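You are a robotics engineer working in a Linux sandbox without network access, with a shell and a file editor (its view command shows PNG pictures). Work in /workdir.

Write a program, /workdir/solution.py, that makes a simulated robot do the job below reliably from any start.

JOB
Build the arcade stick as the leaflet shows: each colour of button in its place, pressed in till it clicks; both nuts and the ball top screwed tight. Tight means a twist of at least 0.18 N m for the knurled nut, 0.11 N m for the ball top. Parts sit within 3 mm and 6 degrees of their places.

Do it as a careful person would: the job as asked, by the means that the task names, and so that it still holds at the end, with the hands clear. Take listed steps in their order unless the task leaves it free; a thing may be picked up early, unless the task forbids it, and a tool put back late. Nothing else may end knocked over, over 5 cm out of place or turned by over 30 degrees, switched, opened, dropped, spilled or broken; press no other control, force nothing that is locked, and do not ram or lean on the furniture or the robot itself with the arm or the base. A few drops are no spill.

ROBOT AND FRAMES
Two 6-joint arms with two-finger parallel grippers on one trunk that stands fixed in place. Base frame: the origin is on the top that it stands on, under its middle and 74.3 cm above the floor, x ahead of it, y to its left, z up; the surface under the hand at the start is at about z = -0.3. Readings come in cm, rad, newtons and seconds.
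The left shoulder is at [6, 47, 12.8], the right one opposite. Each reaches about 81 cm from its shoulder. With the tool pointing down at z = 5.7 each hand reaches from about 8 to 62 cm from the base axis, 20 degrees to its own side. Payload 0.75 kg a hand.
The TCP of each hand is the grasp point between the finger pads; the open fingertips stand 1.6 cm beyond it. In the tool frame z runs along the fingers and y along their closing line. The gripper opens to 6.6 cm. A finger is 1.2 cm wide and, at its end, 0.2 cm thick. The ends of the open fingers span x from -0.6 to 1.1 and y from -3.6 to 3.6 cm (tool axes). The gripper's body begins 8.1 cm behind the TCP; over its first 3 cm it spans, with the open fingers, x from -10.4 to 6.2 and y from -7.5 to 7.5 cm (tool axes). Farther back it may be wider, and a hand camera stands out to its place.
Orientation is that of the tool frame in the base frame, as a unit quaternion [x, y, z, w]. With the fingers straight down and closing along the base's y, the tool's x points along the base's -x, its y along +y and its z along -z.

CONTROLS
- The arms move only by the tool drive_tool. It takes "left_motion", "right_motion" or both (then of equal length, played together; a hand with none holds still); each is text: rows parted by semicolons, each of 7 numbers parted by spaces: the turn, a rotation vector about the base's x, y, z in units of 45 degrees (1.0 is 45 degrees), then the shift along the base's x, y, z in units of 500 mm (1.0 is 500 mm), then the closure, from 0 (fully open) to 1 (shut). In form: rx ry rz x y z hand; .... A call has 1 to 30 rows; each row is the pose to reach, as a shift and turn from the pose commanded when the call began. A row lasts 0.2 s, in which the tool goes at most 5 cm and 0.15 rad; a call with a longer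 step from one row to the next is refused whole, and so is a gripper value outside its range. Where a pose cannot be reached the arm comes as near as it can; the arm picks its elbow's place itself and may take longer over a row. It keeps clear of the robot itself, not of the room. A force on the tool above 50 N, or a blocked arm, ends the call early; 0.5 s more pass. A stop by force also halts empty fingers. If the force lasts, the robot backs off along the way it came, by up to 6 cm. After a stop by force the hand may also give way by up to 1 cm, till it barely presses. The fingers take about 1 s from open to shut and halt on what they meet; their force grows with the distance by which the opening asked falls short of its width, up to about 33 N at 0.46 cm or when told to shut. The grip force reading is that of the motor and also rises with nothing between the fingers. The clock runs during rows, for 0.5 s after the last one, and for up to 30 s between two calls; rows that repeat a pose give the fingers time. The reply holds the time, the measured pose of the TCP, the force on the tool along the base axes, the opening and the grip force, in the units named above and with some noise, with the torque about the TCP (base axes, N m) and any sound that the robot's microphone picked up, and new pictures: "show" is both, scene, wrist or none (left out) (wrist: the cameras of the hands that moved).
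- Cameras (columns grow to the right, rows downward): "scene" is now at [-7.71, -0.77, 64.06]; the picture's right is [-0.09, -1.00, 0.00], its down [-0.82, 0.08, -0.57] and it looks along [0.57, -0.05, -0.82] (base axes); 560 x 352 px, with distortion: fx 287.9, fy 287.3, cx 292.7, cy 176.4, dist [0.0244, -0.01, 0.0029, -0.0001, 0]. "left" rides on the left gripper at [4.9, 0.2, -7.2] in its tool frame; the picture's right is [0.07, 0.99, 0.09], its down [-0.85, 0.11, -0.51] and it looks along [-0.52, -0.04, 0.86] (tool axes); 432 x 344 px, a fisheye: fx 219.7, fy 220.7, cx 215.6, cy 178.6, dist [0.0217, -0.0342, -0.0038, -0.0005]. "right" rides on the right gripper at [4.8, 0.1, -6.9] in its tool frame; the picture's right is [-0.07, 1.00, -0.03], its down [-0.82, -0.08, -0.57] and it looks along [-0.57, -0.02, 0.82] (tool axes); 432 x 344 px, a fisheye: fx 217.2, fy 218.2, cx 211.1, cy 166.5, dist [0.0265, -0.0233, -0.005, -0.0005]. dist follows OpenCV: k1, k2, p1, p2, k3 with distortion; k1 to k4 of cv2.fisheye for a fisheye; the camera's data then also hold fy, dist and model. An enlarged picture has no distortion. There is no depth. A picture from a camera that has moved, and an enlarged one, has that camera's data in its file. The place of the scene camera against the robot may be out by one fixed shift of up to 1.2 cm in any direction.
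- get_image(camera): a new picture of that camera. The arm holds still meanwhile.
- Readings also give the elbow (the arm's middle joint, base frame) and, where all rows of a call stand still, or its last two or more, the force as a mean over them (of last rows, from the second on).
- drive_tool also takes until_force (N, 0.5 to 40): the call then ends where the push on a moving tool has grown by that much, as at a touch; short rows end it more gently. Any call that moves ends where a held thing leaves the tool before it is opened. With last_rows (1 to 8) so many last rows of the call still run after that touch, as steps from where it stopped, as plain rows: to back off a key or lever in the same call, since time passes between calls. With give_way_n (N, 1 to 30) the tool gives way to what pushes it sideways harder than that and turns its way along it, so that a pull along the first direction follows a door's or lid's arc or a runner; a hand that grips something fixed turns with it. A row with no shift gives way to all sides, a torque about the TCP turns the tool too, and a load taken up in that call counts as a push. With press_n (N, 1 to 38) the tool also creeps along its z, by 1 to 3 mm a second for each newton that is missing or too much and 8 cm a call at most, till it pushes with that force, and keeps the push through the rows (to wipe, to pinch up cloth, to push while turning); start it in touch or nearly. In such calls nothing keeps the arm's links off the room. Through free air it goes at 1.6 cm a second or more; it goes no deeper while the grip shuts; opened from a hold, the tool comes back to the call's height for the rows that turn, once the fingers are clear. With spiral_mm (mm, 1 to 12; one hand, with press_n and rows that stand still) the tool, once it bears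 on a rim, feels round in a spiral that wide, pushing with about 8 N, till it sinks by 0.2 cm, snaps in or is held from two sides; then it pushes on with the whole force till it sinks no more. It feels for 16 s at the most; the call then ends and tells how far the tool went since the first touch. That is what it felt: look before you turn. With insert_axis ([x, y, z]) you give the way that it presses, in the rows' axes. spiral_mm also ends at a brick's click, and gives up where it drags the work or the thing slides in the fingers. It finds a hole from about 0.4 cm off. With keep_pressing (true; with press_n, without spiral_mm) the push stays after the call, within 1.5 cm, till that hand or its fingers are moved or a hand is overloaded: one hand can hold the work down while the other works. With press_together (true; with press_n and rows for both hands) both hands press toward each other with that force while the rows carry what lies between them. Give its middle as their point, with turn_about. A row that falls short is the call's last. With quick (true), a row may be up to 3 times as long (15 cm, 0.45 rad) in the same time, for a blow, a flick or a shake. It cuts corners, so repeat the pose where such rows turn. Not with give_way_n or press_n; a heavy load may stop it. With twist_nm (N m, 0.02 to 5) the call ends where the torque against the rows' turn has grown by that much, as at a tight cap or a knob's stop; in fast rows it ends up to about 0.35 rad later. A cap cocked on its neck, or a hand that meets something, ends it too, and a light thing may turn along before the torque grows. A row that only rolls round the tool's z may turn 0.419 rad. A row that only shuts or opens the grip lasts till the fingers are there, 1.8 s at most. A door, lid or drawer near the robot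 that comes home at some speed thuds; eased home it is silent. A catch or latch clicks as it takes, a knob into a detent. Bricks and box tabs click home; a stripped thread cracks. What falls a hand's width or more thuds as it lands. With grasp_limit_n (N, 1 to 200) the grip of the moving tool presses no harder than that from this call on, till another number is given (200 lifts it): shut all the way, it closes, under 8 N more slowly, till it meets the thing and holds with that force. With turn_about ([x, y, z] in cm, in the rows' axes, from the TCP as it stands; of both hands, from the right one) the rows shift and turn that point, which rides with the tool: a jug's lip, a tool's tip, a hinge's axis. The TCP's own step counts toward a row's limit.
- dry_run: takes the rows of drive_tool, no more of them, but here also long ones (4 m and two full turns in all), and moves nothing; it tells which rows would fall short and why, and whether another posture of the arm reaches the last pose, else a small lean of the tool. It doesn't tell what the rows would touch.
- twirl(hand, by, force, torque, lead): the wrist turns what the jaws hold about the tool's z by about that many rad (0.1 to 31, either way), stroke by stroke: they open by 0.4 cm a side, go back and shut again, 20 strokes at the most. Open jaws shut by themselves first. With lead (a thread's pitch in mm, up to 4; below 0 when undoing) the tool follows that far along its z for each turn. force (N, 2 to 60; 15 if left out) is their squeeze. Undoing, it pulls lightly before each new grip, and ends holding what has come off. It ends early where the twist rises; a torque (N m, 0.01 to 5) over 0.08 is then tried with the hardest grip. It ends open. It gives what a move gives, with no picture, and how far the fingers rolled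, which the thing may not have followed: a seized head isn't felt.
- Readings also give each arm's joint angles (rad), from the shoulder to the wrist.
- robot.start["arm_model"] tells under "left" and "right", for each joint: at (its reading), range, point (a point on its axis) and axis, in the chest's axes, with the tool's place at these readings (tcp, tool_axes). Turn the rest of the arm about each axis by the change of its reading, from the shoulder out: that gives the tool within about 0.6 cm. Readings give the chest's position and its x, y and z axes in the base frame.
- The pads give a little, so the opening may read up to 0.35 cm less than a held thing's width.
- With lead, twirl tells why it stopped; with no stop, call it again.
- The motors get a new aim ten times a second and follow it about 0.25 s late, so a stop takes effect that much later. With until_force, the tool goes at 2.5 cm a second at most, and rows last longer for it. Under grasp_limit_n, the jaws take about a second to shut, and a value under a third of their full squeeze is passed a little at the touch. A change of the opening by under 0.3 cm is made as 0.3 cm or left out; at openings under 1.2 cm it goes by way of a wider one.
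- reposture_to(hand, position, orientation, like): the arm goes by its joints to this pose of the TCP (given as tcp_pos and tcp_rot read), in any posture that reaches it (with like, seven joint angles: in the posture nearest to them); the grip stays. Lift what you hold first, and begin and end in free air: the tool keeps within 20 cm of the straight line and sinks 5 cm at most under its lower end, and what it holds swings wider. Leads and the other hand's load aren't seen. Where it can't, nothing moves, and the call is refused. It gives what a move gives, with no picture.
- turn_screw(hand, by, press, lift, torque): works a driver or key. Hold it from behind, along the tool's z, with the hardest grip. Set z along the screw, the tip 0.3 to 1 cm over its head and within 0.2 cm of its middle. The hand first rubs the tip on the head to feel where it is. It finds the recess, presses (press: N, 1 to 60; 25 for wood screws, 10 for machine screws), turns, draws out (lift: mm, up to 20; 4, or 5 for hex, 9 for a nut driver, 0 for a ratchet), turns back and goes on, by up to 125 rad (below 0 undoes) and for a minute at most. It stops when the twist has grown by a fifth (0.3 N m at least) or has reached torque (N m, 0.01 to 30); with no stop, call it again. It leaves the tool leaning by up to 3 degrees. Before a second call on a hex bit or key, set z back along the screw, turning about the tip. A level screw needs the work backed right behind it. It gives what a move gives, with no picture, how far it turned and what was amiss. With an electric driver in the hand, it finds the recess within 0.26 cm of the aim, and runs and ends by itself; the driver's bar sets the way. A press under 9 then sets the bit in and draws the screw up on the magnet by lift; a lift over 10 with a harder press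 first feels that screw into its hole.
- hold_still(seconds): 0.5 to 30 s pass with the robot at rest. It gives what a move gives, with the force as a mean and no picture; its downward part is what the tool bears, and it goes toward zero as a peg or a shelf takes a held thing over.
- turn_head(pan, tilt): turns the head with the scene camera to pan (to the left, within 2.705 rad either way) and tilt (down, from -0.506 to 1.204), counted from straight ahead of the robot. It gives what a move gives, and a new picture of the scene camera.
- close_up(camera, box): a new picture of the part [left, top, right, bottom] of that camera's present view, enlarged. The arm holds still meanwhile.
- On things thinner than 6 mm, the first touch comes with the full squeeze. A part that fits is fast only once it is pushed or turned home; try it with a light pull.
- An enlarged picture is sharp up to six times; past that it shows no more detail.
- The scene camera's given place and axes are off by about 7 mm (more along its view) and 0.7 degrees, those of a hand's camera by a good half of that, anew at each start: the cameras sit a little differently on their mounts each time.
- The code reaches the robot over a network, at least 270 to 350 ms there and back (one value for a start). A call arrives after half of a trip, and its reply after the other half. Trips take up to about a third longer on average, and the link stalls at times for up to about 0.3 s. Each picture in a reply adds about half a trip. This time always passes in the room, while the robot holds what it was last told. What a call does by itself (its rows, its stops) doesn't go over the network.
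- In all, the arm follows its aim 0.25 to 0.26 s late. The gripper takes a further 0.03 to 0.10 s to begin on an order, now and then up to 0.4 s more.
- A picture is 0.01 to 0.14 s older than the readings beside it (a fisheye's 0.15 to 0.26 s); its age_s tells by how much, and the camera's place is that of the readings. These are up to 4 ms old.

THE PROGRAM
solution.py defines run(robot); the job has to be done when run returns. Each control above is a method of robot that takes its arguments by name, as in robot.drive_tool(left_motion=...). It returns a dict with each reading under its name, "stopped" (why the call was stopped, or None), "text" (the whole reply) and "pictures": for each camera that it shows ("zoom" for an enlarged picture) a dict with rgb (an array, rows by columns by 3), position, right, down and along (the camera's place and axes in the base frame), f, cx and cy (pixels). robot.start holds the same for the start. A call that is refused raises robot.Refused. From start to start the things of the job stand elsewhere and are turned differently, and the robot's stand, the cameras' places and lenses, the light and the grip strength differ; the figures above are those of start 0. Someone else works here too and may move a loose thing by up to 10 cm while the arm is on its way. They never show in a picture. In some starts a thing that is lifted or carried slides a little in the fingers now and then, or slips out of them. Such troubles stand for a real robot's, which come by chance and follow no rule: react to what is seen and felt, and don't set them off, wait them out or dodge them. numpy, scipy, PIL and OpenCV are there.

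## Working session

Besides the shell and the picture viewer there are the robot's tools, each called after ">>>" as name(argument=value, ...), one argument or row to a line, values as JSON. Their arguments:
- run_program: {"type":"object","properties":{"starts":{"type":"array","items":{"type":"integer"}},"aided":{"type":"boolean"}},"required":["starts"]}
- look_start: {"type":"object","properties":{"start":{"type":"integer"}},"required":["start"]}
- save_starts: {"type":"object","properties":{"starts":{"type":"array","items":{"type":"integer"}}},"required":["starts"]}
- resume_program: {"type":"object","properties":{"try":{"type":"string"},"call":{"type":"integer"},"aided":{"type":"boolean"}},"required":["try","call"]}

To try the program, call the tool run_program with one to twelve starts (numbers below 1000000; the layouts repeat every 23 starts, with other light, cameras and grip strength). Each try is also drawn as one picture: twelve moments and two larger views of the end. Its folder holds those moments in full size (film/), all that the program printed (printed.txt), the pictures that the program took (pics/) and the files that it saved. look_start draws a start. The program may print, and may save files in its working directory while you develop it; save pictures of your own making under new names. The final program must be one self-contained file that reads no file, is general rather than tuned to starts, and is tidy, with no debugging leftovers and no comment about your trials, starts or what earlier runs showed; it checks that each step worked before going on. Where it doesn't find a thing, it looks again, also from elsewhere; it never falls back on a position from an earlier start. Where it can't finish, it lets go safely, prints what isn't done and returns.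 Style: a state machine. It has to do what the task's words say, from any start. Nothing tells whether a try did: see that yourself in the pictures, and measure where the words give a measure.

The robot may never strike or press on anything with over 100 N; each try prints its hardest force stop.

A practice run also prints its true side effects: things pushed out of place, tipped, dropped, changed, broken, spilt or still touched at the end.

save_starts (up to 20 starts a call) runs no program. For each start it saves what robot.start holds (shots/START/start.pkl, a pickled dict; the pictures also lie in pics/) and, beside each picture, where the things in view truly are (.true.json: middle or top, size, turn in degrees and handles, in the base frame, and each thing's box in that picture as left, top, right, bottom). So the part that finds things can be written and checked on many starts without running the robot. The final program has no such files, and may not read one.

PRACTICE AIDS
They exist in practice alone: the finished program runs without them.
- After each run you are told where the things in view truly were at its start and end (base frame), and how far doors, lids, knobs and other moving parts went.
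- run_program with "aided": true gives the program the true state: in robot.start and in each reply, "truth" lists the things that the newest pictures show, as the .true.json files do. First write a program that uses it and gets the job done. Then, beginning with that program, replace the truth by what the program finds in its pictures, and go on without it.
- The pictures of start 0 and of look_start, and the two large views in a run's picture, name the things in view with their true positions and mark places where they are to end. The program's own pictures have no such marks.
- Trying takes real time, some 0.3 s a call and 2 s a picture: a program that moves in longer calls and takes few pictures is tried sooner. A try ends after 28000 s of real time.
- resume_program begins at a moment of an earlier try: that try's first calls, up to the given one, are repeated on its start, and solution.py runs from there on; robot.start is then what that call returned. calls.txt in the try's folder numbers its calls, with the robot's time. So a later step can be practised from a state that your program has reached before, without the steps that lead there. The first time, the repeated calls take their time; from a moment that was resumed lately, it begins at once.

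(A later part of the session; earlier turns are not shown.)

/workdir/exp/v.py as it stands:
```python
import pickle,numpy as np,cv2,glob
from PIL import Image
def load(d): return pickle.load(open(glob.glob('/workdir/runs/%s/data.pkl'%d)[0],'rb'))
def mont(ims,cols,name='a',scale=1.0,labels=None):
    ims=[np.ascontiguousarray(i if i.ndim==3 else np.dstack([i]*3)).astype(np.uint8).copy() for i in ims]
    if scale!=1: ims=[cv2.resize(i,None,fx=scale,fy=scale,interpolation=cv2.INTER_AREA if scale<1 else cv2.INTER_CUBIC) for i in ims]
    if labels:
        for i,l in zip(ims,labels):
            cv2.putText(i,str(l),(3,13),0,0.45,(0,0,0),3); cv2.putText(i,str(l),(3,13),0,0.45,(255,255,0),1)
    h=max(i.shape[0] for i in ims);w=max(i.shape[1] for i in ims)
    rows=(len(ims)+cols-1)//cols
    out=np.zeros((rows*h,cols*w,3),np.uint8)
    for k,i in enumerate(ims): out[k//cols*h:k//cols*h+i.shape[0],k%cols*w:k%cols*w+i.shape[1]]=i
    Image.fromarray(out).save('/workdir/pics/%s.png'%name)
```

```bash
cd /workdir && cat src/40_calibration.py src/42_case.py src/43_leaflet.py src/44_parts.py
```

```text
# --------------------------------------------------------------------------
# Calibration: joint offsets, camera mounts, and the case's pose and size
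# --------------------------------------------------------------------------

OFFSET_DOUBT = np.radians([1.8, 1.2, 1.6, 3.5, 2.2, 3.0])
MOUNT_DOUBT = np.array([0.35, 0.35, 0.5, 0.007, 0.007, 0.007])
ARM_PLAY = np.array([0.05, 0.05, 0.05, 0.0025, 0.0025, 0.0025])
FINGER_PLAY = np.array([0.01, 0.01, 0.02, 0.001, 0.001, 0.001])


def camera_weight(seen, information, play):
    """Weights for errors of a camera's pose, from the fit of a thing that it sees at this pose."""
    rotation, position = seen[:3, :3], seen[:3, 3]
    adjoint = np.block([[rotation, np.cross(position, rotation.T).T], [np.zeros((3, 3)), rotation]])
    doubt = 4 * adjoint @ np.linalg.inv(information + np.eye(6)) @ adjoint.T + np.diag(play**2)
    return np.linalg.cholesky(np.linalg.inv(doubt)).T


class Calibration:
    """Makes the hands' sightings of the case, and of their own fingers, agree."""

    def __init__(self, arms, case, scale):
        self.arms, self.case, self.scale = arms, case, scale
        self.guess = np.r_[case[:3, 3], yaw_of(case), scale]
        self.values = np.r_[np.zeros(12 * len(arms)), self.guess]
        self.case_sightings, self.finger_sightings = [], []

    def add_case(self, arm, view, fit):
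        seen = inverse(view.pose) @ fit.frame
        weight = camera_weight(seen, fit.information, ARM_PLAY)
        nominal = pose(seen[:3, 3] / self.scale, seen)
        self.case_sightings.append((arm, arm.joints, inverse(arm.told) @ view.told, nominal, weight))

    def add_fingers(self, arm, view, fit):
        seen = inverse(view.pose) @ fit.frame
        weight = camera_weight(seen, fit.information, FINGER_PLAY)
        self.finger_sightings.append((arm, inverse(arm.told) @ view.told, inverse(seen), weight))

    def _misfits(self, values):
        errors = dict(zip(self.arms, values[:-5].reshape(-1, 2, 6)))
        case, scale = upright(values[-5:-2], values[-2]), values[-1]
        misfits = [(values[-5:] - self.guess) / [1.5, 1.5, 1.0, 0.03, 0.04]]
        for offsets, mount_error in errors.values():
            misfits += [offsets / OFFSET_DOUBT, mount_error / MOUNT_DOUBT]
        for arm, mount, camera, weight in self.finger_sightings:
            misfits.append(weight @ step_between(camera, nudged(mount, errors[arm][1])))
        for arm, joints, mount, nominal, weight in self.case_sightings:
            offsets, mount_error = errors[arm]
            by_arm = nudged(arm.chain.forward(joints + offsets) @ mount, mount_error)
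            by_sight = case @ inverse(pose(nominal[:3, 3] * scale, nominal))
            misfits.append(weight @ step_between(by_sight, by_arm))
        return np.concatenate(misfits)

    def solve(self):
        self.values = least_squares(self._misfits, self.values, x_scale="jac", loss="soft_l1",
                                    f_scale=3.0, max_nfev=25).x
        for arm, (offsets, mount_error) in zip(self.arms, self.values[:-5].reshape(-1, 2, 6)):
            arm.offsets, arm.mount_error = offsets, mount_error
        self.case, self.scale = upright(self.values[-5:-2], self.values[-2]), self.values[-1]
# --------------------------------------------------------------------------
# Finding the case
# --------------------------------------------------------------------------

LOOSE = (1.5, 1.5, 1.5, 0.08, 0.08, 0.08)


def level_grid(xs, ys, height):
    """Points of a level plane as an image: columns go along x and rows along y."""
    x, y = np.meshgrid(xs, ys)
    return np.dstack([x, y, np.full_like(x, height)])


def blueness(rgb):
    return (rgb[..., 2] - (rgb[..., 0] + rgb[..., 1]) / 2) / (rgb.mean(-1) + 25)


def guess_case(view, height):
    """The case's rough pose and size, by the blue of its panel, in a whole scene picture."""
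    cell = 0.5
    plane = level_grid(np.arange(-10, 85, cell), np.arange(-60, 60, cell), height)
    pixels = view.project(plane)
    blue = blueness(view.sample(pixels))
    blue = np.clip(blue - np.median(blue), 0, 0.4) * view.shows(pixels)
    flat = level_grid(np.arange(-44, 45) * cell, np.arange(-44, 45) * cell, -0.5)
    best = (-1.0,)
    for yaw, scale in itertools.product(np.radians(np.arange(0, 360, 3)), (0.94, 1.0, 1.06)):
        local = flat @ turn(Z * yaw) / scale
        panel = (CASE_BODY.distance(local) < 0) & (CASE_OPENINGS.distance(local) > 0)
        match = cv2.matchTemplate(blue.astype(np.float32), panel.astype(np.float32), cv2.TM_CCOEFF_NORMED)
        _, merit, _, (column, row) = cv2.minMaxLoc(match)
        if merit > best[0]:
            best = (merit, upright(plane[row + 44, column + 44], yaw), scale)
    return best[1:]


def search_case(view, panel, frame, reach_cm):
    """Fits the panel from a pose that may be some centimetres and degrees off."""
    anchor = X * 4.0
    starts = []
    for yaw, farther in itertools.product((-0.06, -0.03, 0, 0.03, 0.06), (-0.04, 0, 0.04)):
        turned = shifted(nudged(frame, (0, 0, 0, 0, 0, yaw)), (carry(frame, anchor) - view.eye) * farther)
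        for merit, shift in best_shifts(view, panel, turned, reach_cm, keep=2):
            point = carry(turned, anchor)
            swung = turn_between(point - view.eye, view.rays(view.project(point) + shift))
            starts.append((merit, pose(view.eye, swung) @ shifted(turned, -view.eye)))
    starts.sort(key=lambda start: -start[0])
    best = Fit(frame, 0.0, 0, np.zeros((6, 6)))
    for _, start in starts[:6]:
        fit = refine(view, panel, start, LOOSE, reaches=(12, 10, 8, 6, 5, 4, 3, 2, 2))
        best = max(best, fit, key=lambda fit: fit.support)
        if best.support > 0.85:
            break
    return best
# --------------------------------------------------------------------------
# Reading the leaflet; its frame lies in its lower right corner, z toward the reader
# --------------------------------------------------------------------------

SHEET = Shape(Prism((22.0, 15.5), -1.0, 0.0, corner=0.1, at=(-21.3, 15.2)))
SHEET_LEAN = 0.53
DRAWING_MIDDLE, DRAWING_SCALE = np.array([-8.9, 4.55, 0.0]), 0.359
PANEL_CORNERS = np.array([(-16, 9.5), (16, 9.5), (16, -9.5), (-16, -9.5)], np.float32)
INKS = {"red": (1, 0.33, 0.35), "orange": (1, 0.55, 0.35), "yellow": (1, 0.83, 0.3),
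        "green": (0.5, 1, 0.6), "blue": (0.35, 0.62, 1), "plain": (1, 1, 1)}


def blue_patches(view, least_area):
    """Outlines of the dark blue patches in a picture, the largest first."""
    rgb = cv2.GaussianBlur(view.rgb, (0, 0), 0.7)
    bright = rgb[rgb.min(2) >= np.percentile(rgb.min(2), 70)].mean(0)
    rgb = rgb / bright * 200
    blue = (blueness(rgb) > 0.17) & (rgb.mean(2) < 105) & (view.clear > 0)
    blue = cv2.morphologyEx(blue.astype(np.uint8), cv2.MORPH_CLOSE, np.ones((3, 3), np.uint8))
    outlines = map(cv2.convexHull, cv2.findContours(blue, cv2.RETR_EXTERNAL, cv2.CHAIN_APPROX_SIMPLE)[0])
    outlines = [outline[:, 0] for outline in outlines if cv2.contourArea(outline) > least_area]
    return sorted(outlines, key=cv2.contourArea, reverse=True)


def name_inks(colours):
    """The kit's buttons matched to ten printed colours, and the worst misfit."""
    paints, worst = [], 0.0
    for printed, names in ((colours[:2], SMALL_BUTTON.paints), (colours[2:], LARGE_BUTTON.paints * 2)):
        misfit = np.linalg.norm(unit(printed)[:, None] - unit([INKS[name] for name in names]), axis=2)
        rows, columns = linear_sum_assignment(misfit**2)
        paints += [names[column] for column in columns]
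        worst = max(worst, misfit[rows, columns].max())
    return paints, worst


def read_drawing(view):
    """The buttons' paints, and the drawing's corners, if the picture shows the stick from above."""
    ring = np.array([(math.cos(a), math.sin(a)) for a in np.arange(12) * math.pi / 6])
    places = np.array(SMALL_HOLES + LARGE_HOLES)[:, None] + np.vstack([0.25 * ring, 0.6 * ring])
    white = view.rgb[view.rgb.min(2) >= np.percentile(view.rgb.min(2), 80)].mean(0)
    for outline in blue_patches(view, 0.04 * view.width * view.height):
        box = cv2.boxPoints(cv2.minAreaRect(outline))
        outward = [unit(box[i] - box[i - 1]) + unit(box[i] - box[i - 3]) for i in range(4)]
        for first in range(4):
            corners = np.float32([outline[np.argmax(outline @ way)] for way in np.roll(outward, first, axis=0)])
            pixels = cv2.perspectiveTransform(places, cv2.getPerspectiveTransform(PANEL_CORNERS, corners))
            paints, misfit = name_inks(np.median(view.sample(pixels), axis=1) / white)
            if misfit < 0.3:
                return paints, corners
    return None


def locate_sheet(view, corners, table):
    """The leaflet's shape and pose by the corners of its drawing, and their misfit."""
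    drawn = DRAWING_MIDDLE + DRAWING_SCALE * np.c_[PANEL_CORNERS, np.zeros(4)]

    def frame_of(x, y, yaw, lean, _size):
        return pose((x, y, table), turn(Z * yaw) @ turn(X * (math.pi / 2 - lean)))

    def misfits(values):
        pixels = view.project(carry(frame_of(*values), drawn * values[4]))
        return np.r_[(pixels - corners).ravel() / 2, (values[3] - SHEET_LEAN) / 0.03, (values[4] - 1) / 0.1]

    right, left = view.on_level(corners[2:], table + 1.0)
    yaw = math.atan2(right[1] - left[1], right[0] - left[0])
    result = least_squares(misfits, [right[0], right[1], yaw, SHEET_LEAN, 1.0])
    return (SHEET.scaled(result.x[4]), frame_of(*result.x)), length(result.fun)
# --------------------------------------------------------------------------
# Finding loose parts
# --------------------------------------------------------------------------

PAINTS = ("other", "plain", "black", "red", "orange", "yellow", "green", "blue")
# The range of each colour's hue, and its least saturation.
COLOURS = {"red": (-25, 13, 0.42), "orange": (13, 43, 0.48), "yellow": (43, 80, 0.34),
           "green": (95, 175, 0.28), "blue": (180, 222, 0.42)}


@dataclass(eq=False)
class Part:
    """A part of the kit, and where it was last seen."""

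    kind: Kind
    paint: str
    shape: Shape
    frame: np.ndarray
    merit: float = 1.0

    @property
    def spot(self):
        return self.frame[:3, 3]

    @property
    def middle(self):
        return carry(self.frame, Z * self.shape.height / 2)


def paints_of(rgb, white):
    """The index in PAINTS for each pixel of an image, given how a plain surface looks in it."""
    hue, saturation, value = cv2.split(cv2.cvtColor((rgb / white).astype(np.float32), cv2.COLOR_RGB2HSV))
    hue = wrap(hue - 120, 360) + 120
    paints = np.where(saturation < 0.24, PAINTS.index("plain"), 0).astype(np.uint8)
    paints[value < 0.42] = PAINTS.index("black")
    for name, (low, high, least) in COLOURS.items():
        paints[(hue > low) & (hue <= high) & (saturation > least) & (saturation * value > 0.13)] = PAINTS.index(name)
    return paints


def paint_map(view):
    """The paints of a picture that mostly shows the plain table."""
    smooth = cv2.GaussianBlur(view.rgb, (0, 0), 0.8)
    pixels = smooth[view.clear > 0] if view.clear.mean() > 0.05 else smooth.reshape(-1, 3)
    brightness = pixels.max(1)
    plain = (pixels.min(1) > 0.65 * brightness) & (brightness > 0.5 * np.percentile(brightness, 90))
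    return paints_of(smooth, np.median(pixels[plain] if plain.any() else pixels, axis=0) + 1)


def paint_shares(view, paints, shape, frame):
    """The share of each paint within a shape's outline."""
    inside = np.zeros_like(paints)
    for piece in shape.solids:
        cv2.fillConvexPoly(inside, cv2.convexHull(np.rint(view.project(carry(frame, piece.hull()))).astype(np.int32)), 1)
    inside = cv2.erode(inside, np.ones((3, 3), np.uint8)) & view.clear
    counts = np.bincount(paints[inside > 0], minlength=len(PAINTS))
    return dict(zip(PAINTS, counts / max(counts.sum(), 1)))


def lying_doubt(kind, aside, height):
    """The doubt about the pose of a part that stands on its foot."""
    return (aside, aside, height, 0.008, 0.008, 0.2 if kind.period else 1e-4)


def judge(view, paints, kind, shape, start):
    """The part that the picture shows near a pose, with a merit from 0 to 1."""
    fit = refine(view, shape, start, lying_doubt(kind, 1.0, 0.3), reaches=(6, 4, 3, 2, 2))
    shares = paint_shares(view, paints, shape, fit.frame)
    paint = max(kind.paints, key=shares.get)
    shown = view.shows(outline_in(view, shape, fit.frame)[1]).mean()
    return Part(kind, paint, shape, fit.frame, fit.support * min(1, shares[paint] / 0.7) ** 2 * min(1, shown / 0.6))


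def find_parts(view, shapes, table, scale, spots, reach):
    """All that looks like a part within reach of these spots on the table."""
    paints, found = paint_map(view), []
    for spot in spots:
        pixel = view.project(spot + Z)
        half = (reach + 1.5) * view.pixels_per_cm(spot)
        (left, top), (right, bottom) = np.maximum([pixel - half, pixel + half], 0).astype(int)
        window = np.s_[top:bottom, left:right]
        clear = view.clear[window] > 0
        if (view.edge_maps(1)[:EDGE_LAYERS, top:bottom, left:right].max(0)[clear] > 0.5).sum() < 12:
            continue
        present = np.bincount(paints[window][clear], minlength=len(PAINTS)) > view.pixels_per_cm(spot) ** 2
        for kind, shape in shapes.items():
            if not any(present[PAINTS.index(paint)] for paint in kind.paints):
                continue
            yaws = np.arange(0, kind.period, 0.65 / shape.radius) if kind.period else [0.0]
            anchor, starts = Z * shape.solids[0].top * 0.8, []
            for level, yaw in itertools.product(LEVELS.get(kind, (0.0,)), yaws):
                frame = upright([spot[0], spot[1], table + level * scale], yaw)
                starts += [(merit, slid(view, frame, anchor, shift, True))
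                           for merit, shift in best_shifts(view, shape, frame, reach, 3, anywhere=True)]
            starts.sort(key=lambda start: -start[0])
            found += [judge(view, paints, kind, shape, start) for merit, start in starts[:3] if merit > 0.2]
    return [part for part in found if part.merit > 0.35]


def distinct(parts):
    """Of the parts that would take up the same room, the likeliest."""
    kept = []
    for part in sorted(parts, key=lambda part: -part.merit):
        if all(length((part.spot - other.spot)[:2]) > 0.8 * (part.shape.core + other.shape.core) for other in kept):
            kept.append(part)
    return kept
```

```bash
cd /workdir && cat src/50_bench.py src/52_planning.py exp/dev.py exp/lib.py exp/show.sh
```

```text
# --------------------------------------------------------------------------
# What is known about the things on the table
# --------------------------------------------------------------------------

TABLE_TOP = Shape(Prism(200.0, -5.0, 0.0))


class Bench:
    """The case, the leaflet and the parts, as they were last seen."""

    def __init__(self, arms, case, scale):
        self.case, self.scale = case, scale
        self.table = case[2, 3] - CASE_HEIGHT * scale
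        self.panel, self.body = PANEL.scaled(scale), CASE_BODY.scaled(scale)
        self.studs = Shape(*(Prism(0.3, 0, STUD_HEIGHT, at=stud) for stud in STUDS)).scaled(scale)
        self.shapes = {kind: kind.shape.scaled(scale) for kind in KINDS}
        self.fixtures = [(TRUNK, np.eye(4))] + [(ARM_BASE, pose(arm.chain.shoulder * [1, 1, 0])) for arm in arms]
        self.loose = []
        self.fitted = {}

    def seat(self, step, height=None):
        """The pose of a step's part when it is home, or at another height over the panel."""
        return self.case @ pose(np.r_[step.place, step.home if height is None else height] * self.scale)

    def fitted_parts(self, except_at=None):
        return [(self.shapes[step.kind], self.case @ frame) for step, frame in self.fitted.items()
                if step.place != except_at]

    def obstacles(self, part=None, step=None):
        """All that is in a hand's way, but for the part that it takes and the seat that it fills."""
        things = [(other.shape, other.frame) for other in self.loose if other is not part]
        things += self.fixtures + [(TABLE_TOP, pose(Z * (self.table - 1.5)))]
        if step is None:
            return things + self.fitted_parts() + [(self.body, self.case), (self.studs, self.case)]
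        return things + self.fitted_parts(step.place) + [(self.body, shifted(self.case, -1.5 * Z))]

    def find(self, view, spots, reach):
        """The loose parts that a picture shows near some spots."""
        cover_all(view, self.fixtures + self.fitted_parts() + [(self.studs, self.case)])
        view.cover(carry(self.case, self.body.pieces[0].ring(0)))
        spots = np.c_[np.array(spots)[:, :2], np.full(len(spots), self.table)]
        parts = find_parts(view, self.shapes, self.table, self.scale, spots, reach)
        solid = self.fixtures + [(self.body, self.case)]
        return distinct(part for part in parts
                        if clearance((part.middle[None], np.array([part.shape.core])), solid) > -0.8)

    def sight_case(self, view, covers=(), reach=0.8):
        """Brings the case's pose in line with a picture of a hand's camera."""
        clear = view.clear.copy()
        cover_all(view, self.fitted_parts() + list(covers))
        fit = track(view, self.panel, self.case, (0.5, 0.5, 0.3, 0.005, 0.005, 0.02), reach,
                    anchor=carry(inverse(self.case), view.on_level(view.centre, self.case[2, 3])))
        if fit.support < 0.55:
            fit = search_case(view, self.panel, self.case, 4.0)
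        view.clear = clear
        if fit.support < 0.55 or fit.count < 60:
            raise Setback("the case is not where it was")
        self.case = fit.frame
        return fit


def cover_all(view, things):
    for shape, frame in things:
        for piece in shape.solids:
            view.cover(carry(frame, piece.hull()))
# --------------------------------------------------------------------------
# Planning grips and routes
# --------------------------------------------------------------------------

LEANS = (0.0, 0.08, 0.16, -0.16, 0.26, 0.38, -0.38, 0.52)
LEAN_COST = 8.0
GRIP_DEPTH = 0.8


@dataclass
class Carry:
    """A plan to take a part from one pose to another; hold is the tool's pose in the part's frame."""

    cost: float
    arm: Arm
    part: Part
    hold: np.ndarray
    source: np.ndarray
    target: np.ndarray
    step: Step = None


def hold_for(kind, scale, lean, skew=0.0):
    """The tool's pose in the frame of a part that it holds, leaning about the fingers' closing line."""
    rotation = turn(Z * skew) @ turn(-Y * lean) @ DOWN
    height = kind.tips * scale + GRIP_DEPTH * math.cos(lean) + 0.6 * abs(math.sin(lean))
    return pose(Z * height - rotation @ Z * (FINGERTIP - GRIP_DEPTH), rotation)


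def stance_cost(arm, tool, lift, fingers, obstacles):
    """How awkward it is to bring the tool down to a pose from some way above it."""
    high = arm.chain.reach(shifted(tool, Z * lift))
    low = None if high is None else arm.chain.reach(tool)
    if low is None:
        return math.inf
    room = min(clearance(arm_balls(arm, posture, fingers), obstacles) for posture in (low, (low + high) / 2))
    if room < 0.1:
        return math.inf
    return 2.0 * max(1.5 - room, 0) ** 2 + 4.0 * max(0.6 - high[2], 0) + 0.15 * low[5] ** 2


def best_stance(arm, kind, frame, hold, lift, opening, obstacles):
    """The cost and the pose of the handiest among a part's poses that look the same."""
    fingers = finger_balls(min(opening, FULL_OPENING))
    frames = [nudged(frame, (0, 0, 0, 0, 0, yaw)) for yaw in np.arange(0, 6.28, kind.period or math.pi / 8)]
    return min(((stance_cost(arm, turned @ hold, lift, fingers, obstacles), turned) for turned in frames),
               key=lambda stance: stance[0])


def hover_lift(part, scale):
    """How far over its grip on a part the hand stops to look at it."""
    return part.shape.height - part.kind.tips * scale + 2.2


def plan_carry(bench, arm, part, target, step=None):
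    """The best way for one arm to take a part to its seat, or to a pose on the table, or None."""
    kind, best = part.kind, None
    width = kind.width * bench.scale
    drop = 2.0 if step is None else (step.entry - lowest_held(step)) * bench.scale + 1.2
    at_source, at_target = bench.obstacles(part), bench.obstacles(part, step)
    for lean, skew in itertools.product(LEANS, (0.0, 0.5, -0.5) if kind is STICK else (0.0,)):
        cost = LEAN_COST * abs(lean) + abs(skew)
        if best and cost > best.cost:
            continue
        hold = hold_for(kind, bench.scale, lean, skew)
        put_cost, put = best_stance(arm, kind, target, hold, drop, width + 0.8, at_target)
        if put_cost == math.inf:
            continue
        take_cost, take = best_stance(arm, kind, part.frame, hold, hover_lift(part, bench.scale), width + 1.4, at_source)
        cost += put_cost + take_cost
        if cost < (best.cost if best else math.inf):
            best = Carry(cost, arm, part, hold, take, put, step)
    return best


def lowest_held(step):
    """The least height of a part's foot over the panel at which the fingers still have room."""
    floor = 0.5 if step.home > 0.4 else 0.0
    return max(step.home, floor - step.kind.tips + 0.1)


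def plan_fitting(bench, arms, part, step):
    target = bench.seat(step, lowest_held(step))
    return cheapest(plan_carry(bench, arm, part, target, step) for arm in arms)


def cheapest(plans):
    return min(filter(None, plans), key=lambda plan: plan.cost, default=None)


def raised(arm, posture, height, drawn_in):
    """The tool's pose at a height over a posture, as far out as the arm easily reaches there."""
    tool = arm.chain.forward(posture)
    inward = (arm.chain.shoulder - tool[:3, 3]) * [1, 1, 0]
    for back in np.arange(min(drawn_in, max(length(inward) - 28, 0)), 30):
        goal = shifted(tool, Z * max(height - tool[2, 3], 0) + unit(inward) * back)
        joints = arm.chain.reach(goal)
        if joints is not None and joints[2] >= min(posture[2], 0.5) - 0.01:
            return goal
    raise Setback("the hand cannot be raised")


def route(arm, goal, load, obstacles):
    """Postures that take the tool up, over all obstacles, and down to a pose."""
    start, end = arm.posture, arm.chain.reach(goal)
    if end is None:
        raise Setback("a pose is out of reach")

    def room(postures):
        return min(clearance(arm_balls(arm, posture, load), obstacles) for posture in postures)

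    best = (-math.inf, None)
    for height, drawn_in in ((7, 0), (10, 0), (13, 0), (17, 0), (21, 0), (21, 10), (27, 20)):
        up = arm.line(start, raised(arm, start, height, drawn_in))
        over = arm.chain.reach(raised(arm, end, height, drawn_in))
        across = arm.swing(up[-1], over) + [over]
        down = arm.line(over, goal)
        margin = min(room(across) - 2.2, room(up) - min(room([start]), 1.0) + 0.3,
                     room(down) - min(room([end]), 1.0) + 0.3)
        best = max(best, (margin, up + across + down), key=lambda option: option[0])
        if margin > 0:
            break
    if best[0] < -1.2:
        raise Setback("there is no free way for the hand")
    return best[1]
# ---- development logging (appended only in test builds)
import pickle, time
np.set_printoptions(precision=2, suppress=True, linewidth=200)
_LOG=open('log.txt','w'); _REC=open('rec.pkl','wb'); _T0=time.time(); TAG=['']; NCALL=[0]; LINK=[None]
def log(*a):
    print('%4d %6.1f'%(NCALL[0],LINK[0].readings['time_s'] if LINK[0] else 0),*a,file=_LOG); _LOG.flush()
def rec(kind,**k):
    pickle.dump(dict(kind=kind,n=NCALL[0],tag=TAG[0],**k),_REC); _REC.flush()
_call=Link.call
def _logged_call(self,control,**arguments):
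    LINK[0]=self
    r=_call(self,control,**arguments); NCALL[0]+=1
    extra=[l for l in r['text'].split('\n') if l and not l.startswith(('left_','right_','chest','head','time_s','left joints','right joints')) and 'f, cx' not in l]
    if extra: log('  >>',control,extra)
    rec('call',control=control,args={k:v for k,v in arguments.items() if 'motion' not in k},pics={c:{k:v for k,v in p.items() if k!='rgb'} for c,p in r['pictures'].items()},
        truth=r.get('truth') if r['pictures'] else None,st={k:v for k,v in self.readings.items() if k.startswith(('left_','right_','time'))})
    return r
Link.call=_logged_call
_follow=Arm.follow
def _logged_follow(self,path,**o):
    q0=self.posture; s0=self.slack.copy(); r=_follow(self,path,**o)
    rec('move',side=self.side,q0=q0,s0=s0,path=np.array(path),q1=self.posture,s1=self.slack.copy(),goal=self.chain.forward(path[-1]),got=self.tool,stopped=r['stopped'])
    return r
Arm.follow=_logged_follow
_place=Arm.place
def _logged_place(self,view):
    v=_place(self,view); rec('view',side=self.side,pose=v.pose,tool=self.tool,opening=self.opening); return v
Arm.place=_logged_place

_hplace=Head.place
def _logged_hplace(self,view):
    v=_hplace(self,view); rec('sview',pose=v.pose); return v
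Head.place=_logged_hplace
import glob,sys
PIXEL_ORIGIN=0.0
for f in sorted(glob.glob('/workdir/src/*.py')):
    exec(compile(open(f).read(),f,'exec'),globals())
from v import *
np.set_printoptions(precision=2, suppress=True, linewidth=170)
def tool_of(st,h): return pose(st[h+'_tcp_pos'],Rotation.from_quat(st[h+'_tcp_rot']).as_matrix())
def overlay(v,items,k=1,crop=None,dim=True):
    im=np.clip(v.rgb,0,255).astype('u1').copy()
    if dim: im[v.clear==0]=im[v.clear==0]*0.7+np.array([0,40,0])
    im=cv2.resize(im,None,fx=k,fy=k,interpolation=cv2.INTER_CUBIC); A=[]
    for sh,fr in items:
        _,px,_,_=outline_in(v,sh,fr); px=px[v.shows(px)]; A.append(px)
        for p in px: cv2.circle(im,tuple(np.rint(((p+.5)*k-.5)*16).astype(int).tolist()),10,(0,255,255),-1,cv2.LINE_AA,4)
    if crop and len(A[0]):
        c=(A[0].min(0)+A[0].max(0))/2*k; r=int((A[0].max(0)-A[0].min(0)).max()*.62*k)
        im=cv2.resize(cv2.getRectSubPix(im,(2*r,2*r),tuple(map(float,c))),(crop,crop),interpolation=cv2.INTER_AREA)
    return im
def geofit(make,x0,obs,sig,reaches=(5,4,3,2,2)):
    """obs: list of [view, frame, scale, spread, prior]; fits the shape parameters over all views (Schur on the poses)"""
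    x=np.array(x0,float); n=len(x)
    for reach in reaches:
        H=np.diag(1/np.broadcast_to(sig,n)**2.); g=-H@(x-x0); base=make(x); var=[make(x+1e-3*e) for e in np.eye(n)]
        for o in obs:
            v,fr,s,spread,prior=o[:5]; sh=base.scaled(s) if s else base
            o[1]=fr=refine(v,sh,fr,spread,prior,(reach,reach)).frame
            P,px,nm,stp=outline_in(v,sh,fr); ok=v.shows(px); P,px,nm,stp=P[ok],px[ok],nm[ok],stp[ok]
            if len(P)<12: continue
            miss,cl=edge_offsets(v,px,nm,stp,reach,v.pixels_per_cm(carry(fr,P.mean(0))))
            Jp=((np.array([v.project(carry(nudged(fr,e),P)) for e in 1e-4*np.eye(6)])-px)*nm).sum(2).T/1e-4
            Jx=[]
            for b in var:
                _,q,_,_=outline_in(v,b.scaled(s) if s else b,fr); d=px[:,None]-q[None]; j=(d**2).sum(2).argmin(1); e=q[j]-px
                Jx.append(np.where(np.linalg.norm(e,axis=1)<.2,(e*nm).sum(1),0)/1e-3)
            Jx=np.array(Jx).T; w=cl/(1+(miss/(.5*reach))**2)**2; S=np.diag(1/np.array(spread,float)**2)
            A=Jp.T@(Jp*w[:,None])+S; B=Jx.T@(Jp*w[:,None]); Ai=np.linalg.inv(A)
            H=H+Jx.T@(Jx*w[:,None])-B@Ai@B.T; g=g+Jx.T@(w*miss)-B@Ai@(Jp.T@(w*miss)-S@step_between(prior,fr))
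        x=x+np.linalg.solve(H,g)
    return x,np.sqrt(np.diag(np.linalg.inv(H)))
def recs(run):
    d=glob.glob('/workdir/runs/%s'%run)[0]; out=[]
    with open(d+'/rec.pkl','rb') as f:
        while True:
            try: out.append(pickle.load(f))
            except Exception: break
    files=iter(sorted(glob.glob(d+'/pics/*_zoom.png'),key=lambda f:int(f.split('/')[-1].split('_')[0])))
    for r in out:
        r['dir']=d
        if r['kind']=='call' and 'zoom' in r['pics']: r['file']=next(files,None)
    return out
def view_of(r,cam='zoom'):
    p=dict(r['pics'][cam]); p['rgb']=np.array(Image.open(r['file']).convert('RGB')); return View(p)
def views(R,tag=None):
    """all pictures of a run with the poses that the program gave them"""
    sp={r['n']:r['pose'] for r in R[::-1] if r['kind']=='sview'}
    placed={r['n']:r for r in R if r['kind']=='view'}; fix=[r['fix'] for r in R if r['kind']=='cal']; out=[]
    for r in R:
        if r['kind']=='call' and 'zoom' in r['pics'] and (tag is None or r['tag'].startswith(tag)):
            v=view_of(r); v.r=r; v.n=r['n']; v.tag=r['tag']
            if r['n'] in placed:
                p=placed[r['n']]; v.pose=p['pose']; v.tool=p['tool']; v.opening=p['opening']; v.side=p['side']
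                for f in Fingers(p['opening']).both(Fingers.BODY): v.cover(carry(p['tool'],f))
            elif r['n'] in sp: v.pose=sp[r['n']]
            elif fix: v.pose=fix[0]@v.told
            out.append(v)
    return out
import os
if os.path.exists('/workdir/pics/a.png') and not os.environ.get('KEEP'): os.remove('/workdir/pics/a.png')
def scene_pics(d): return [np.array(Image.open(f).convert('RGB')) for f in sorted(glob.glob(d+'/pics/*_scene.png'))]
#!/bin/bash
# compact log viewer: show.sh run [grep -v pattern]
sed -E 's/ +/ /g; s/\[ /[/g; s/ \]/]/g; s/([0-9]\.[0-9])[0-9]+([] ])/\1\2/g' /workdir/runs/$1/log.txt | grep -Ev "${2:-XXXX}" | cut -c1-${W:-230}
```

```bash
cd /workdir && cat exp/e8.py exp/e9.py; cat runs/013_start6/log.txt | cut -c1-200 | head -60
```

```text
class Job:
    def __init__(self, robot):
        self.link = Link(robot); LINK[0]=self.link
        self.arms = [Arm(self.link, side) for side in ("left", "right")]
        self.head = Head(self.link)
        self.bench = None

    def travel(self, arm, goal, part=None, grip=None):
        load = finger_balls(arm.opening)
        if grip is not None:
            hull = np.vstack([piece.hull()[::4] for piece in part.shape.solids])
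            load = np.vstack([load, np.c_[carry(grip, hull), np.zeros(len(hull))]])
        obstacles = self.bench.obstacles(part) if self.bench else []
        reply = arm.follow(route(arm, goal, load, obstacles))
        if reply["stopped"]: raise Setback(reply["stopped"])

    def park(self, arm):
        goal = pose([30, arm.chain.shoulder[1] * 1.25, 27], DOWN)
        if length(step_between(arm.tool, goal)[:3]) > 6: self.travel(arm, goal)

    def prepare(self):
        for arm in self.arms: self.park(arm)
        TAG[0]='scene'
        case, s = guess_case(self.head.turn(0, 1.03), 4.8)
        v = self.head.look(carry(case, CASE_BODY.scaled(s*1.15).pieces[0].hull()))
        f=search_case(v,PANEL.scaled(s),case,2.0); k=(4.8-v.eye[2])/(f.frame[2,3]-v.eye[2]); s0=s; s*=k
        case=upright(v.eye+(f.frame[:3,3]-v.eye)*k,yaw_of(f.frame)); sv,sf=v,f
        self.bench=Bench(self.arms,case,s); self.read()
        cal=Calibration(self.arms,case,s); obst=self.bench.obstacles()+[(TABLE_TOP,pose(Z*8))]
        for a in self.arms:
            TAG[0]='fingers'; v=a.look(half_angle=.52); v.clear[:]=1
            f=max((track(v,Fingers(a.opening),nudged(a.tool,[-.57*z,0,.82*z,0,0,0]),[.5,.5,.5,.007,.007,.007],.8,False,Z) for z in(-.6,-.3,0,.3,.6)),key=lambda f:f.support)
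            log('fingers',f.support); cal.add_fingers(a,v,f); cal.solve()
            for back,aside,z,roll in((20,0,24,0),(6,-9,21,1.5),(9,0,14,0),(6,9,21,-1.5),(14,0,31,0),(27,0,16,0)):
                c=carry(cal.case,X*3); b=a.bearing(c); D=length((c-a.chain.shoulder)[:2])
                for less in range(0,24,2):
                    p=a.chain.shoulder*[1,1,0]+turn(Z*b)@[D-back-less,aside,z]; R=turn(Z*(b+roll))@DOWN
                    w=turn_vector(turn_between(R@[-.4,0,.92],c-carry(pose(p,R),a.mount[:3,3]))); R=turn(w*min(1,.55/length(w)))@R
                    q=a.chain.reach(pose(p,R))
                    if q is not None and q[2]>.6 and clearance(arm_balls(a,q,finger_balls(6.6)),obst)>3: break
                else: log('no pose'); continue
                a.follow(a.swing(a.posture,q)+[q,q]); TAG[0]='cal'; v=a.look(c,.6)
                f=search_case(v,PANEL.scaled(cal.scale),cal.case,4.0); log(a.side,'%.2f'%f.support,f.count)
                if f.support>.55: cal.add_case(a,v,f); cal.solve()
            self.park(a)
        s=cal.scale; seen=inverse(sv.pose)@sf.frame; seen[:3,3]*=s/s0; self.head.correct(sv,cal.case@inverse(seen))
        self.bench=Bench(self.arms,cal.case,s); rec('cal',fix=cal.case@inverse(seen)@inverse(sv.told),case=cal.case,scale=s); self.read(); self.survey()

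    def read(self):
        b=self.bench; TAG[0]='leaf'; whole=self.head.turn(0,.8); cover_all(whole,[(b.body,b.case)])
        for o in blue_patches(whole,60)[:4]:
            v=self.head.zoom(o,1.6); cover_all(v,[(b.body,b.case)]); r=read_drawing(v)
            if r:
                sheet,misfit=locate_sheet(v,r[1],b.table); log('leaflet',r[0],misfit,sheet[1][:3,3])
                self.steps=steps_for(r[0]); b.fixtures.append(sheet); return
        raise Setback('no leaflet')

    def survey(self):
        b=self.bench; found=[]; t=time.time()
        for y,x in itertools.product((-48,-24,0,24,48),(8,32,56)):
            TAG[0]='tile'; v=self.head.look(grid((x-16,x+19),(y-17,y+17),(b.table,),0)[:,:3])
            found+=b.find(v,grid((x-8,x,x+8),(y-8,y,y+8),(0,),0),4.5)
        log('tiles',len(distinct(found)),time.time()-t); sure=[]
        for p in distinct(found):
            r=p.shape.radius+3; TAG[0]='S'; v=self.head.look(p.middle+grid((-r,r),(-r,r),(-2,4),0)[:,:3])
            sure+=b.find(v,[p.spot],1.5)
        b.loose=[p for p in distinct(sure) if p.merit>.45]
        log('survey',len(b.loose),'%.0f'%(time.time()-t),'; '.join('%s-%s %d (%d,%d)'%(p.kind.name[:4],p.paint[:3],100*p.merit,*p.spot[:2]) for p in distinct(sure)))

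    def err(self,arm,goal):
        t=arm.tool; return (t[:3,3]-goal[:3,3])*10

    def settle(self,arm,goal,tol):
        for _ in range(4):
            arm.move(goal,1.5); e=self.err(arm,goal); log('   settle',e)
            if np.all(np.abs(e)<tol): break

    def in_hand(self,arm,part,grip,v=None):
        v=v or arm.look(carry(arm.tool@grip,Z),.6); k=part.kind
        f=track(v,part.shape,arm.tool@grip,(.2,.1,.15,.02,.06,.1 if k is STICK else .01 if k.period else 1e-4),.5,False)
        g=inverse(arm.tool)@f.frame; log('   in hand %.2f'%f.support,step_between(grip,g)*[10,10,10,57,57,57]); return g

    def pick(self,plan):
        b=self.bench; arm=plan.arm; part=plan.part; k=part.kind; lift=Z*hover_lift(part,b.scale)
        for o in self.arms:
            if o is not arm: self.park(o)
        arm.closure=0; self.travel(arm,shifted(plan.source@plan.hold,lift))
        TAG[0]='hover'; v=arm.look(part.middle,.65)
        f=track(v,part.shape,plan.source,lying_doubt(k,1.5,.3),2.0); log('   hover %.2f'%f.support,step_between(plan.source,f.frame)*[10,10,10,57,57,57])
        if f.support<.5: raise Setback('part gone')
        goal=f.frame@plan.hold; w=k.width*b.scale
        arm.closure=max(0,1-(w+1.4)/6.6); self.settle(arm,shifted(goal,lift-Z*1.2),[2,2,9])
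        self.settle(arm,goal,[1.5,1.5,1.0]); grip=inverse(arm.tool)@f.frame; grip[1,3]=0
        arm.grip(0,2); log('   gripped',arm.opening,w)
        arm.move(shifted(arm.tool,lift),1.5); TAG[0]='inhand'; b.loose.remove(part)
        return self.in_hand(arm,part,grip)

    def sight(self,arm,plan,grip):
        b=self.bench; TAG[0]='align'; v=arm.look(carry(arm.tool,[-.5,0,2.5]),.72); grip=self.in_hand(arm,plan.part,grip,v); c0=b.seat(plan.step,0)
        f=b.sight_case(v,[(plan.part.shape,arm.tool@grip)]); rel=inverse(b.seat(plan.step,0))@arm.tool@grip
        log('   case %.2f %d'%(f.support,f.count),step_between(c0,b.seat(plan.step,0))*[10,10,10,57,57,57],'REL',rel[:3,3]*10,'tilt %.1f yaw %.1f'%(57*tilt_of(rel),57*wrap(yaw_of(rel),plan.part.kind.period or 1e-9)))
        return grip

    def goal(self,arm,plan,grip,height):
        seat=self.bench.seat(plan.step,height); k=plan.part.kind; yaw=yaw_of(inverse(seat)@plan.target)
        if k.period: yaw-=wrap(yaw,k.period)
        return nudged(seat,(0,0,0,0,0,yaw))@inverse(grip)

    def insert(self,plan,grip):
        b=self.bench; arm=plan.arm; step=plan.step; k=step.kind
        self.travel(arm,self.goal(arm,plan,grip,step.entry+1.1),plan.part,grip)
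        grip=self.sight(arm,plan,grip)
        gates={GATE:[0],PLATE:[1.8],WASHER:[5,4],SLEEVE:[5,4]}.get(k,[step.entry])
        for g in gates:
            self.settle(arm,self.goal(arm,plan,grip,g+.3),[1,1,1.5]); grip=self.sight(arm,plan,grip)
        r=arm.stay(2,press_n=6,spiral_mm=3,insert_axis=[0,0,-1]); arm.slack=np.zeros(6); log('   force',arm.force)
        grip=self.sight(arm,plan,grip)
        if k in(NUT,BALL):
            for i in range(3):
                r=self.link.call('twirl',hand=arm.side,by=25,force=20,torque=.25 if k is NUT else .16,lead=1.0); arm.closure=1-arm.opening/6.6
                if 'twist' in r['text']: break
        else: arm.grip(k.width*b.scale+.8,2)
        arm.move(self.goal(arm,plan,grip,step.entry+1.1),1.5)
        if k in(SMALL_BUTTON,LARGE_BUTTON):
            self.check(arm,plan)
            top=shifted(pose(b.seat(step,step.home+3)[:3,3],arm.tool),-arm.tool[:3,:3]@[.2,0,1.6]); arm.grip(0,1)
            self.settle(arm,shifted(top,Z*.8),[2,2,4])
            r=arm.stay(12,press_n=30,insert_axis=[0,0,-1]); arm.slack=np.zeros(6); log('   pressed',arm.force,self.err(arm,top))
            arm.move(shifted(top,Z*2.5),1.5); log('   off',self.err(arm,shifted(top,Z*2.5))); arm.grip(6.6)
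        self.check(arm,plan); b.fitted[step]=inverse(b.case)@b.seat(step)

    def check(self,arm,plan):
        b=self.bench; seat=b.seat(plan.step); TAG[0]='check'; v=arm.look(seat[:3,3],.72); b.sight_case(v,[(plan.part.shape,seat)]); seat=b.seat(plan.step)
        f=max((refine(v,plan.part.shape,shifted(seat,Z*z),(.08,.08,.3,.02,.02,.02 if plan.part.kind.period else 1e-4)) for z in np.arange(-.3,1.6,.15)),key=lambda f:f.support)
        tr=[t for t in self.link.readings.get('truth',[]) if t['name'][:4]==plan.part.kind.name[:4] and length((t['centre']-seat[:3,3])[:2])<2.5]
        log('   CHECK %.2f'%f.support,step_between(seat,f.frame)*[10,10,10,57,57,57],[(t['foot_top_z'],t['tilt']) for t in tr])

def run(robot):
    j=Job(robot); j.prepare(); b=j.bench; log('scale',b.scale,'table',b.table,robot.start['truth'][0])
    for step in j.steps[:1]+j.steps[2:4]+j.steps[10:]:
        for attempt in range(2):
            try:
                t=time.time(); plan=cheapest(plan_fitting(b,j.arms,p,step) for p in b.loose if p.kind is step.kind and p.paint==step.paint and p.merit>.55)
                log('STEP',step,plan and (plan.arm.side,round(plan.cost,2),round(math.pi-tilt_of(plan.hold),2)),'%.1f'%(time.time()-t))
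                if plan: j.insert(plan,j.pick(plan))
                break
            except Setback as e:
                log('SETBACK',e)
                if 'gone' not in str(e): return
                j.park(plan.arm); j.survey()
    for a in j.arms: j.park(a)
    log('done',time.time()-_T0)
def run(robot):
    link=Link(robot); LINK[0]=link; a=Arm(link,'left'); rng=np.random.default_rng(1); K=a.chain
    rec('start',model=robot.start['arm_model'],chest=robot.start['chest position'])
    def raw(aims,tag):
        q0=a.joints; aim0=q0+a.slack
        r=a._send([K.forward(x) for x in [aim0]+list(aims)]); a.slack=aims[-1]-a.joints
        rec(tag,q0=q0,q1=a.joints,aim0=aim0,aim1=aims[-1],rows=len(aims),w=np.r_[a.force,a._read('moment')])
        if r['stopped']: a.slack=np.zeros(6)
    a.grip(0)
    for x,lean in((56,0),(42,0)):
        R=turn(-Y*lean)@DOWN
        for rep in range(9):
            row=(.015,.03,.08)[rep%3]; TAG[0]=str(row)
            a.move(pose([x,48,12],R)); a.move(pose([x,48,9.5],R),1.5)
            for i in range(4):
                q=a.joints; T,J=K.jacobian(q); dq=np.zeros(6)
                if i==3: d=np.array([0,0,-.4]); dq=np.linalg.solve(J,np.r_[d,0,0,0])
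                else: d=np.r_[rng.normal(0,.09,2),0]; dq[3:5]=np.linalg.solve(J[:2,3:5],d[:2]); dq[5]=-J[5,3]*dq[3]/J[5,5]
                aim0=q+a.slack; aim=np.where(np.abs(dq)>.0007,q+dq+np.sign(dq)*a.dead_band(q),aim0)
                n=int(length(step_between(K.forward(aim0),K.forward(aim))[:3])/row)+1
                raw([aim0+(aim-aim0)*(j+1)/n for j in range(n)]+[aim,aim],'raw')
                rec('trim',i=i,d=d,dq=dq,got=a.joints-q,e=a.told[:3,3]-T[:3,3]-d,s0=aim0-q,rows=n)
                b=a.dead_band(q); a.slack=np.where(np.abs(a.joints-q)>.001,np.sign(a.joints-q)*b,np.clip(a.slack,-b,b))
    KP=np.array([150,110,240,100,60,30.])
    for x,lean in((56,0),(40,0),(60,.3)):
        R=turn(-Y*lean)@DOWN; a.move(pose([x,48,7],R)); z=5
        while z>-3:
            a.move(pose([x,48,z],R),1.0)
            if a.told[2,3]>z+.35: break
            z-=.5
        q=a.joints; T,J=K.jacobian(q); TAG[0]=str(x)
        for F in([0,0,-5],[0,0,-10],[0,0,-20],[6,0,-20],[-6,0,-20],[0,6,-20],[0,-6,-20],[0,0,-28],[0,0,-3]):
            dq=J[:3].T@F/100/KP; aim=q+dq+np.clip(dq,-1,1)*0+np.sign(dq)*a.dead_band(q)*(np.abs(dq)>.002); aim0=a.joints+a.slack
            raw([aim0+(aim-aim0)*(j+1)/5 for j in range(5)]+[aim]*4,'press'); log(x,F,a.force,(a.told[:3,3]-T[:3,3])*10,((a.joints-q)*1e3).round())
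        a.move(pose([x,48,7],R)); log('up',a.told[:3,3])
 136  394.8 56 [0, 0, -5] [-7.5  0.1 20.7] [ 0.   0.  -0.2] [ 1. -1.  3. -2. -4.  2.]
 137  397.4 56 [0, 0, -10] [-2.1 -0.9 27.8] [ 0.   0.  -0.2] [ 1. -1.  3. -2. -4.  2.]
 138  400.2 56 [0, 0, -20] [ 0.8 -0.2 47.7] [-0.1  0.1 -0.5] [ 1. -1.  4. -4. -5.  3.]
 139  402.4   >> drive_tool ['stops so far: 1, the hardest at 50 N', 'stopped in row 7 (left hand): the force on the tool passed its limit at 50 N (the readings are from after the stop); the commanded
 139  402.4 56 [6, 0, -20] [ 4.  -0.3  5.2] [ 0.1  1.1 -0. ] [-1. -1.  2. -4. -3.  1.]
 140  405.1   >> drive_tool ['stops so far: 1, the hardest at 50 N']
 140  405.1 56 [-6, 0, -20] [22.  -0.4 38.3] [ 0.1  0.8 -0.4] [ 2. -0.  2. -9. -4.  3.]
 141  407.9   >> drive_tool ['stops so far: 1, the hardest at 50 N']
 141  407.9 56 [0, 6, -20] [-4.6 -6.5 40.9] [ 0.2  0.7 -0.5] [ 0.  0.  2. -4. -4. -0.]
 142  410.6   >> drive_tool ['stops so far: 1, the hardest at 50 N']
 142  410.6 56 [0, -6, -20] [12.3  7.3 47.5] [-0.2  0.9 -0.7] [  3.  -1.   4. -13.  -6.   6.]
 143  412.0   >> drive_tool ['stops so far: 2, the hardest at 52 N', 'stopped in row 4 (left hand): the force on the tool passed its limit at 52 N (the readings are from after the stop); the commanded
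 143  412.0 56 [0, 0, -28] [ 3.8 -1.2  5.9] [-0.1  1.2 -0.2] [  2.  -3.   6. -11.  -7.   2.]
 144  414.7   >> drive_tool ['stops so far: 2, the hardest at 52 N']
 144  414.7 56 [0, 0, -3] [-5.2  0.5 11.1] [ 0.   1.1 -0.2] [ 1. -1.  3. -9. -4.  1.]
 145  417.0   >> drive_tool ['stops so far: 2, the hardest at 52 N']
 145  417.0 up [56.1  47.98  6.42]
 146  419.9   >> drive_tool ['stops so far: 2, the hardest at 52 N']
 147  422.2   >> drive_tool ['stops so far: 2, the hardest at 52 N']
 148  423.8   >> drive_tool ['stops so far: 2, the hardest at 52 N']
 149  425.7   >> drive_tool ['stops so far: 2, the hardest at 52 N']
 150  427.4   >> drive_tool ['stops so far: 2, the hardest at 52 N']
 151  429.0   >> drive_tool ['stops so far: 2, the hardest at 52 N']
 152  430.8   >> drive_tool ['stops so far: 2, the hardest at 52 N']
 153  432.4   >> drive_tool ['stops so far: 2, the hardest at 52 N']
 154  434.1   >> drive_tool ['stops so far: 2, the hardest at 52 N']
 155  435.7   >> drive_tool ['stops so far: 2, the hardest at 52 N']
 156  437.4   >> drive_tool ['stops so far: 2, the hardest at 52 N']
 157  440.1   >> drive_tool ['stops so far: 2, the hardest at 52 N']
 157  440.1 40 [0, 0, -5] [-4.8 -0.8 27.2] [-0.1  0.1 -0.1] [ -0.  -4.   7.   0. -11.  -1.]
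 158  442.7   >> drive_tool ['stops so far: 2, the hardest at 52 N']
 158  442.7 40 [0, 0, -10] [-2.8 -0.6 33.4] [-0.1  0.1 -0.1] [  1.  -4.   7.  -2. -11.   2.]
 159  445.2   >> drive_tool ['stops so far: 3, the hardest at 54 N', 'stopped in row 7 (left hand): the force on the tool passed its limit at 54 N (the readings are from after the stop); the commanded
 159  445.2 40 [0, 0, -20] [0.  1.  7.3] [-0.2  0.1  0.1] [  1.  -5.   7.  -2. -10.   2.]
 160  447.8   >> drive_tool ['stops so far: 3, the hardest at 54 N']
 160  447.8 40 [6, 0, -20] [-9.4 -0.8 42.7] [-0.2 -0.  -0.2] [ 2. -3.  6. -5. -9.  4.]
 161  450.5   >> drive_tool ['stops so far: 3, the hardest at 54 N']
 161  450.5 40 [-6, 0, -20] [15.2  0.5 37.4] [-0.1  0.2 -0.1] [ 2. -3.  5. -5. -8.  3.]
 162  453.1   >> drive_tool ['stops so far: 3, the hardest at 54 N']
 162  453.1 40 [0, 6, -20] [-5.1 -7.9 39.1] [-0.   0.1 -0.1] [-2. -3.  5.  3. -8. -6.]
 163  455.8   >> drive_tool ['stops so far: 3, the hardest at 54 N']
 163  455.8 40 [0, -6, -20] [-3.   6.8 39.6] [-0.3  0.1 -0.1] [  3.  -5.   8.  -8. -11.   4.]
 164  457.8   >> drive_tool ['stops so far: 4, the hardest at 54 N', 'stopped in row 6 (left hand): the force on the tool passed its limit at 50 N (the readings are from after the stop); the commanded
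 164  457.8 40 [0, 0, -28] [0.3 0.2 5.8] [-0.2 -0.   0.1] [ 1. -4.  5. -2. -8. -1.]
 165  460.5   >> drive_tool ['stops so far: 4, the hardest at 54 N']
 165  460.5 40 [0, 0, -3] [-4.5  1.8 12.9] [-0.2 -0.   0.1] [ 3. -4.  6. -8. -8.  5.]
 166  462.8   >> drive_tool ['stops so far: 4, the hardest at 54 N']
 166  462.8 up [40.03 48.06  6.73]
 167  465.9   >> drive_tool ['stops so far: 4, the hardest at 54 N']
 168  467.7   >> drive_tool ['stops so far: 4, the hardest at 54 N']
 169  469.4   >> drive_tool ['stops so far: 4, the hardest at 54 N']
 170  471.0   >> drive_tool ['stops so far: 4, the hardest at 54 N']
 171  472.7   >> drive_tool ['stops so far: 4, the hardest at 54 N']
 172  474.4   >> drive_tool ['stops so far: 4, the hardest at 54 N']
 173  476.0   >> drive_tool ['stops so far: 4, the hardest at 54 N']
 174  477.7   >> drive_tool ['stops so far: 4, the hardest at 54 N']
 175  479.3   >> drive_tool ['stops so far: 4, the hardest at 54 N']
 176  481.0   >> drive_tool ['stops so far: 4, the hardest at 54 N']
 177  482.9   >> drive_tool ['stops so far: 4, the hardest at 54 N']
 178  485.5   >> drive_tool ['stops so far: 4, the hardest at 54 N']
```

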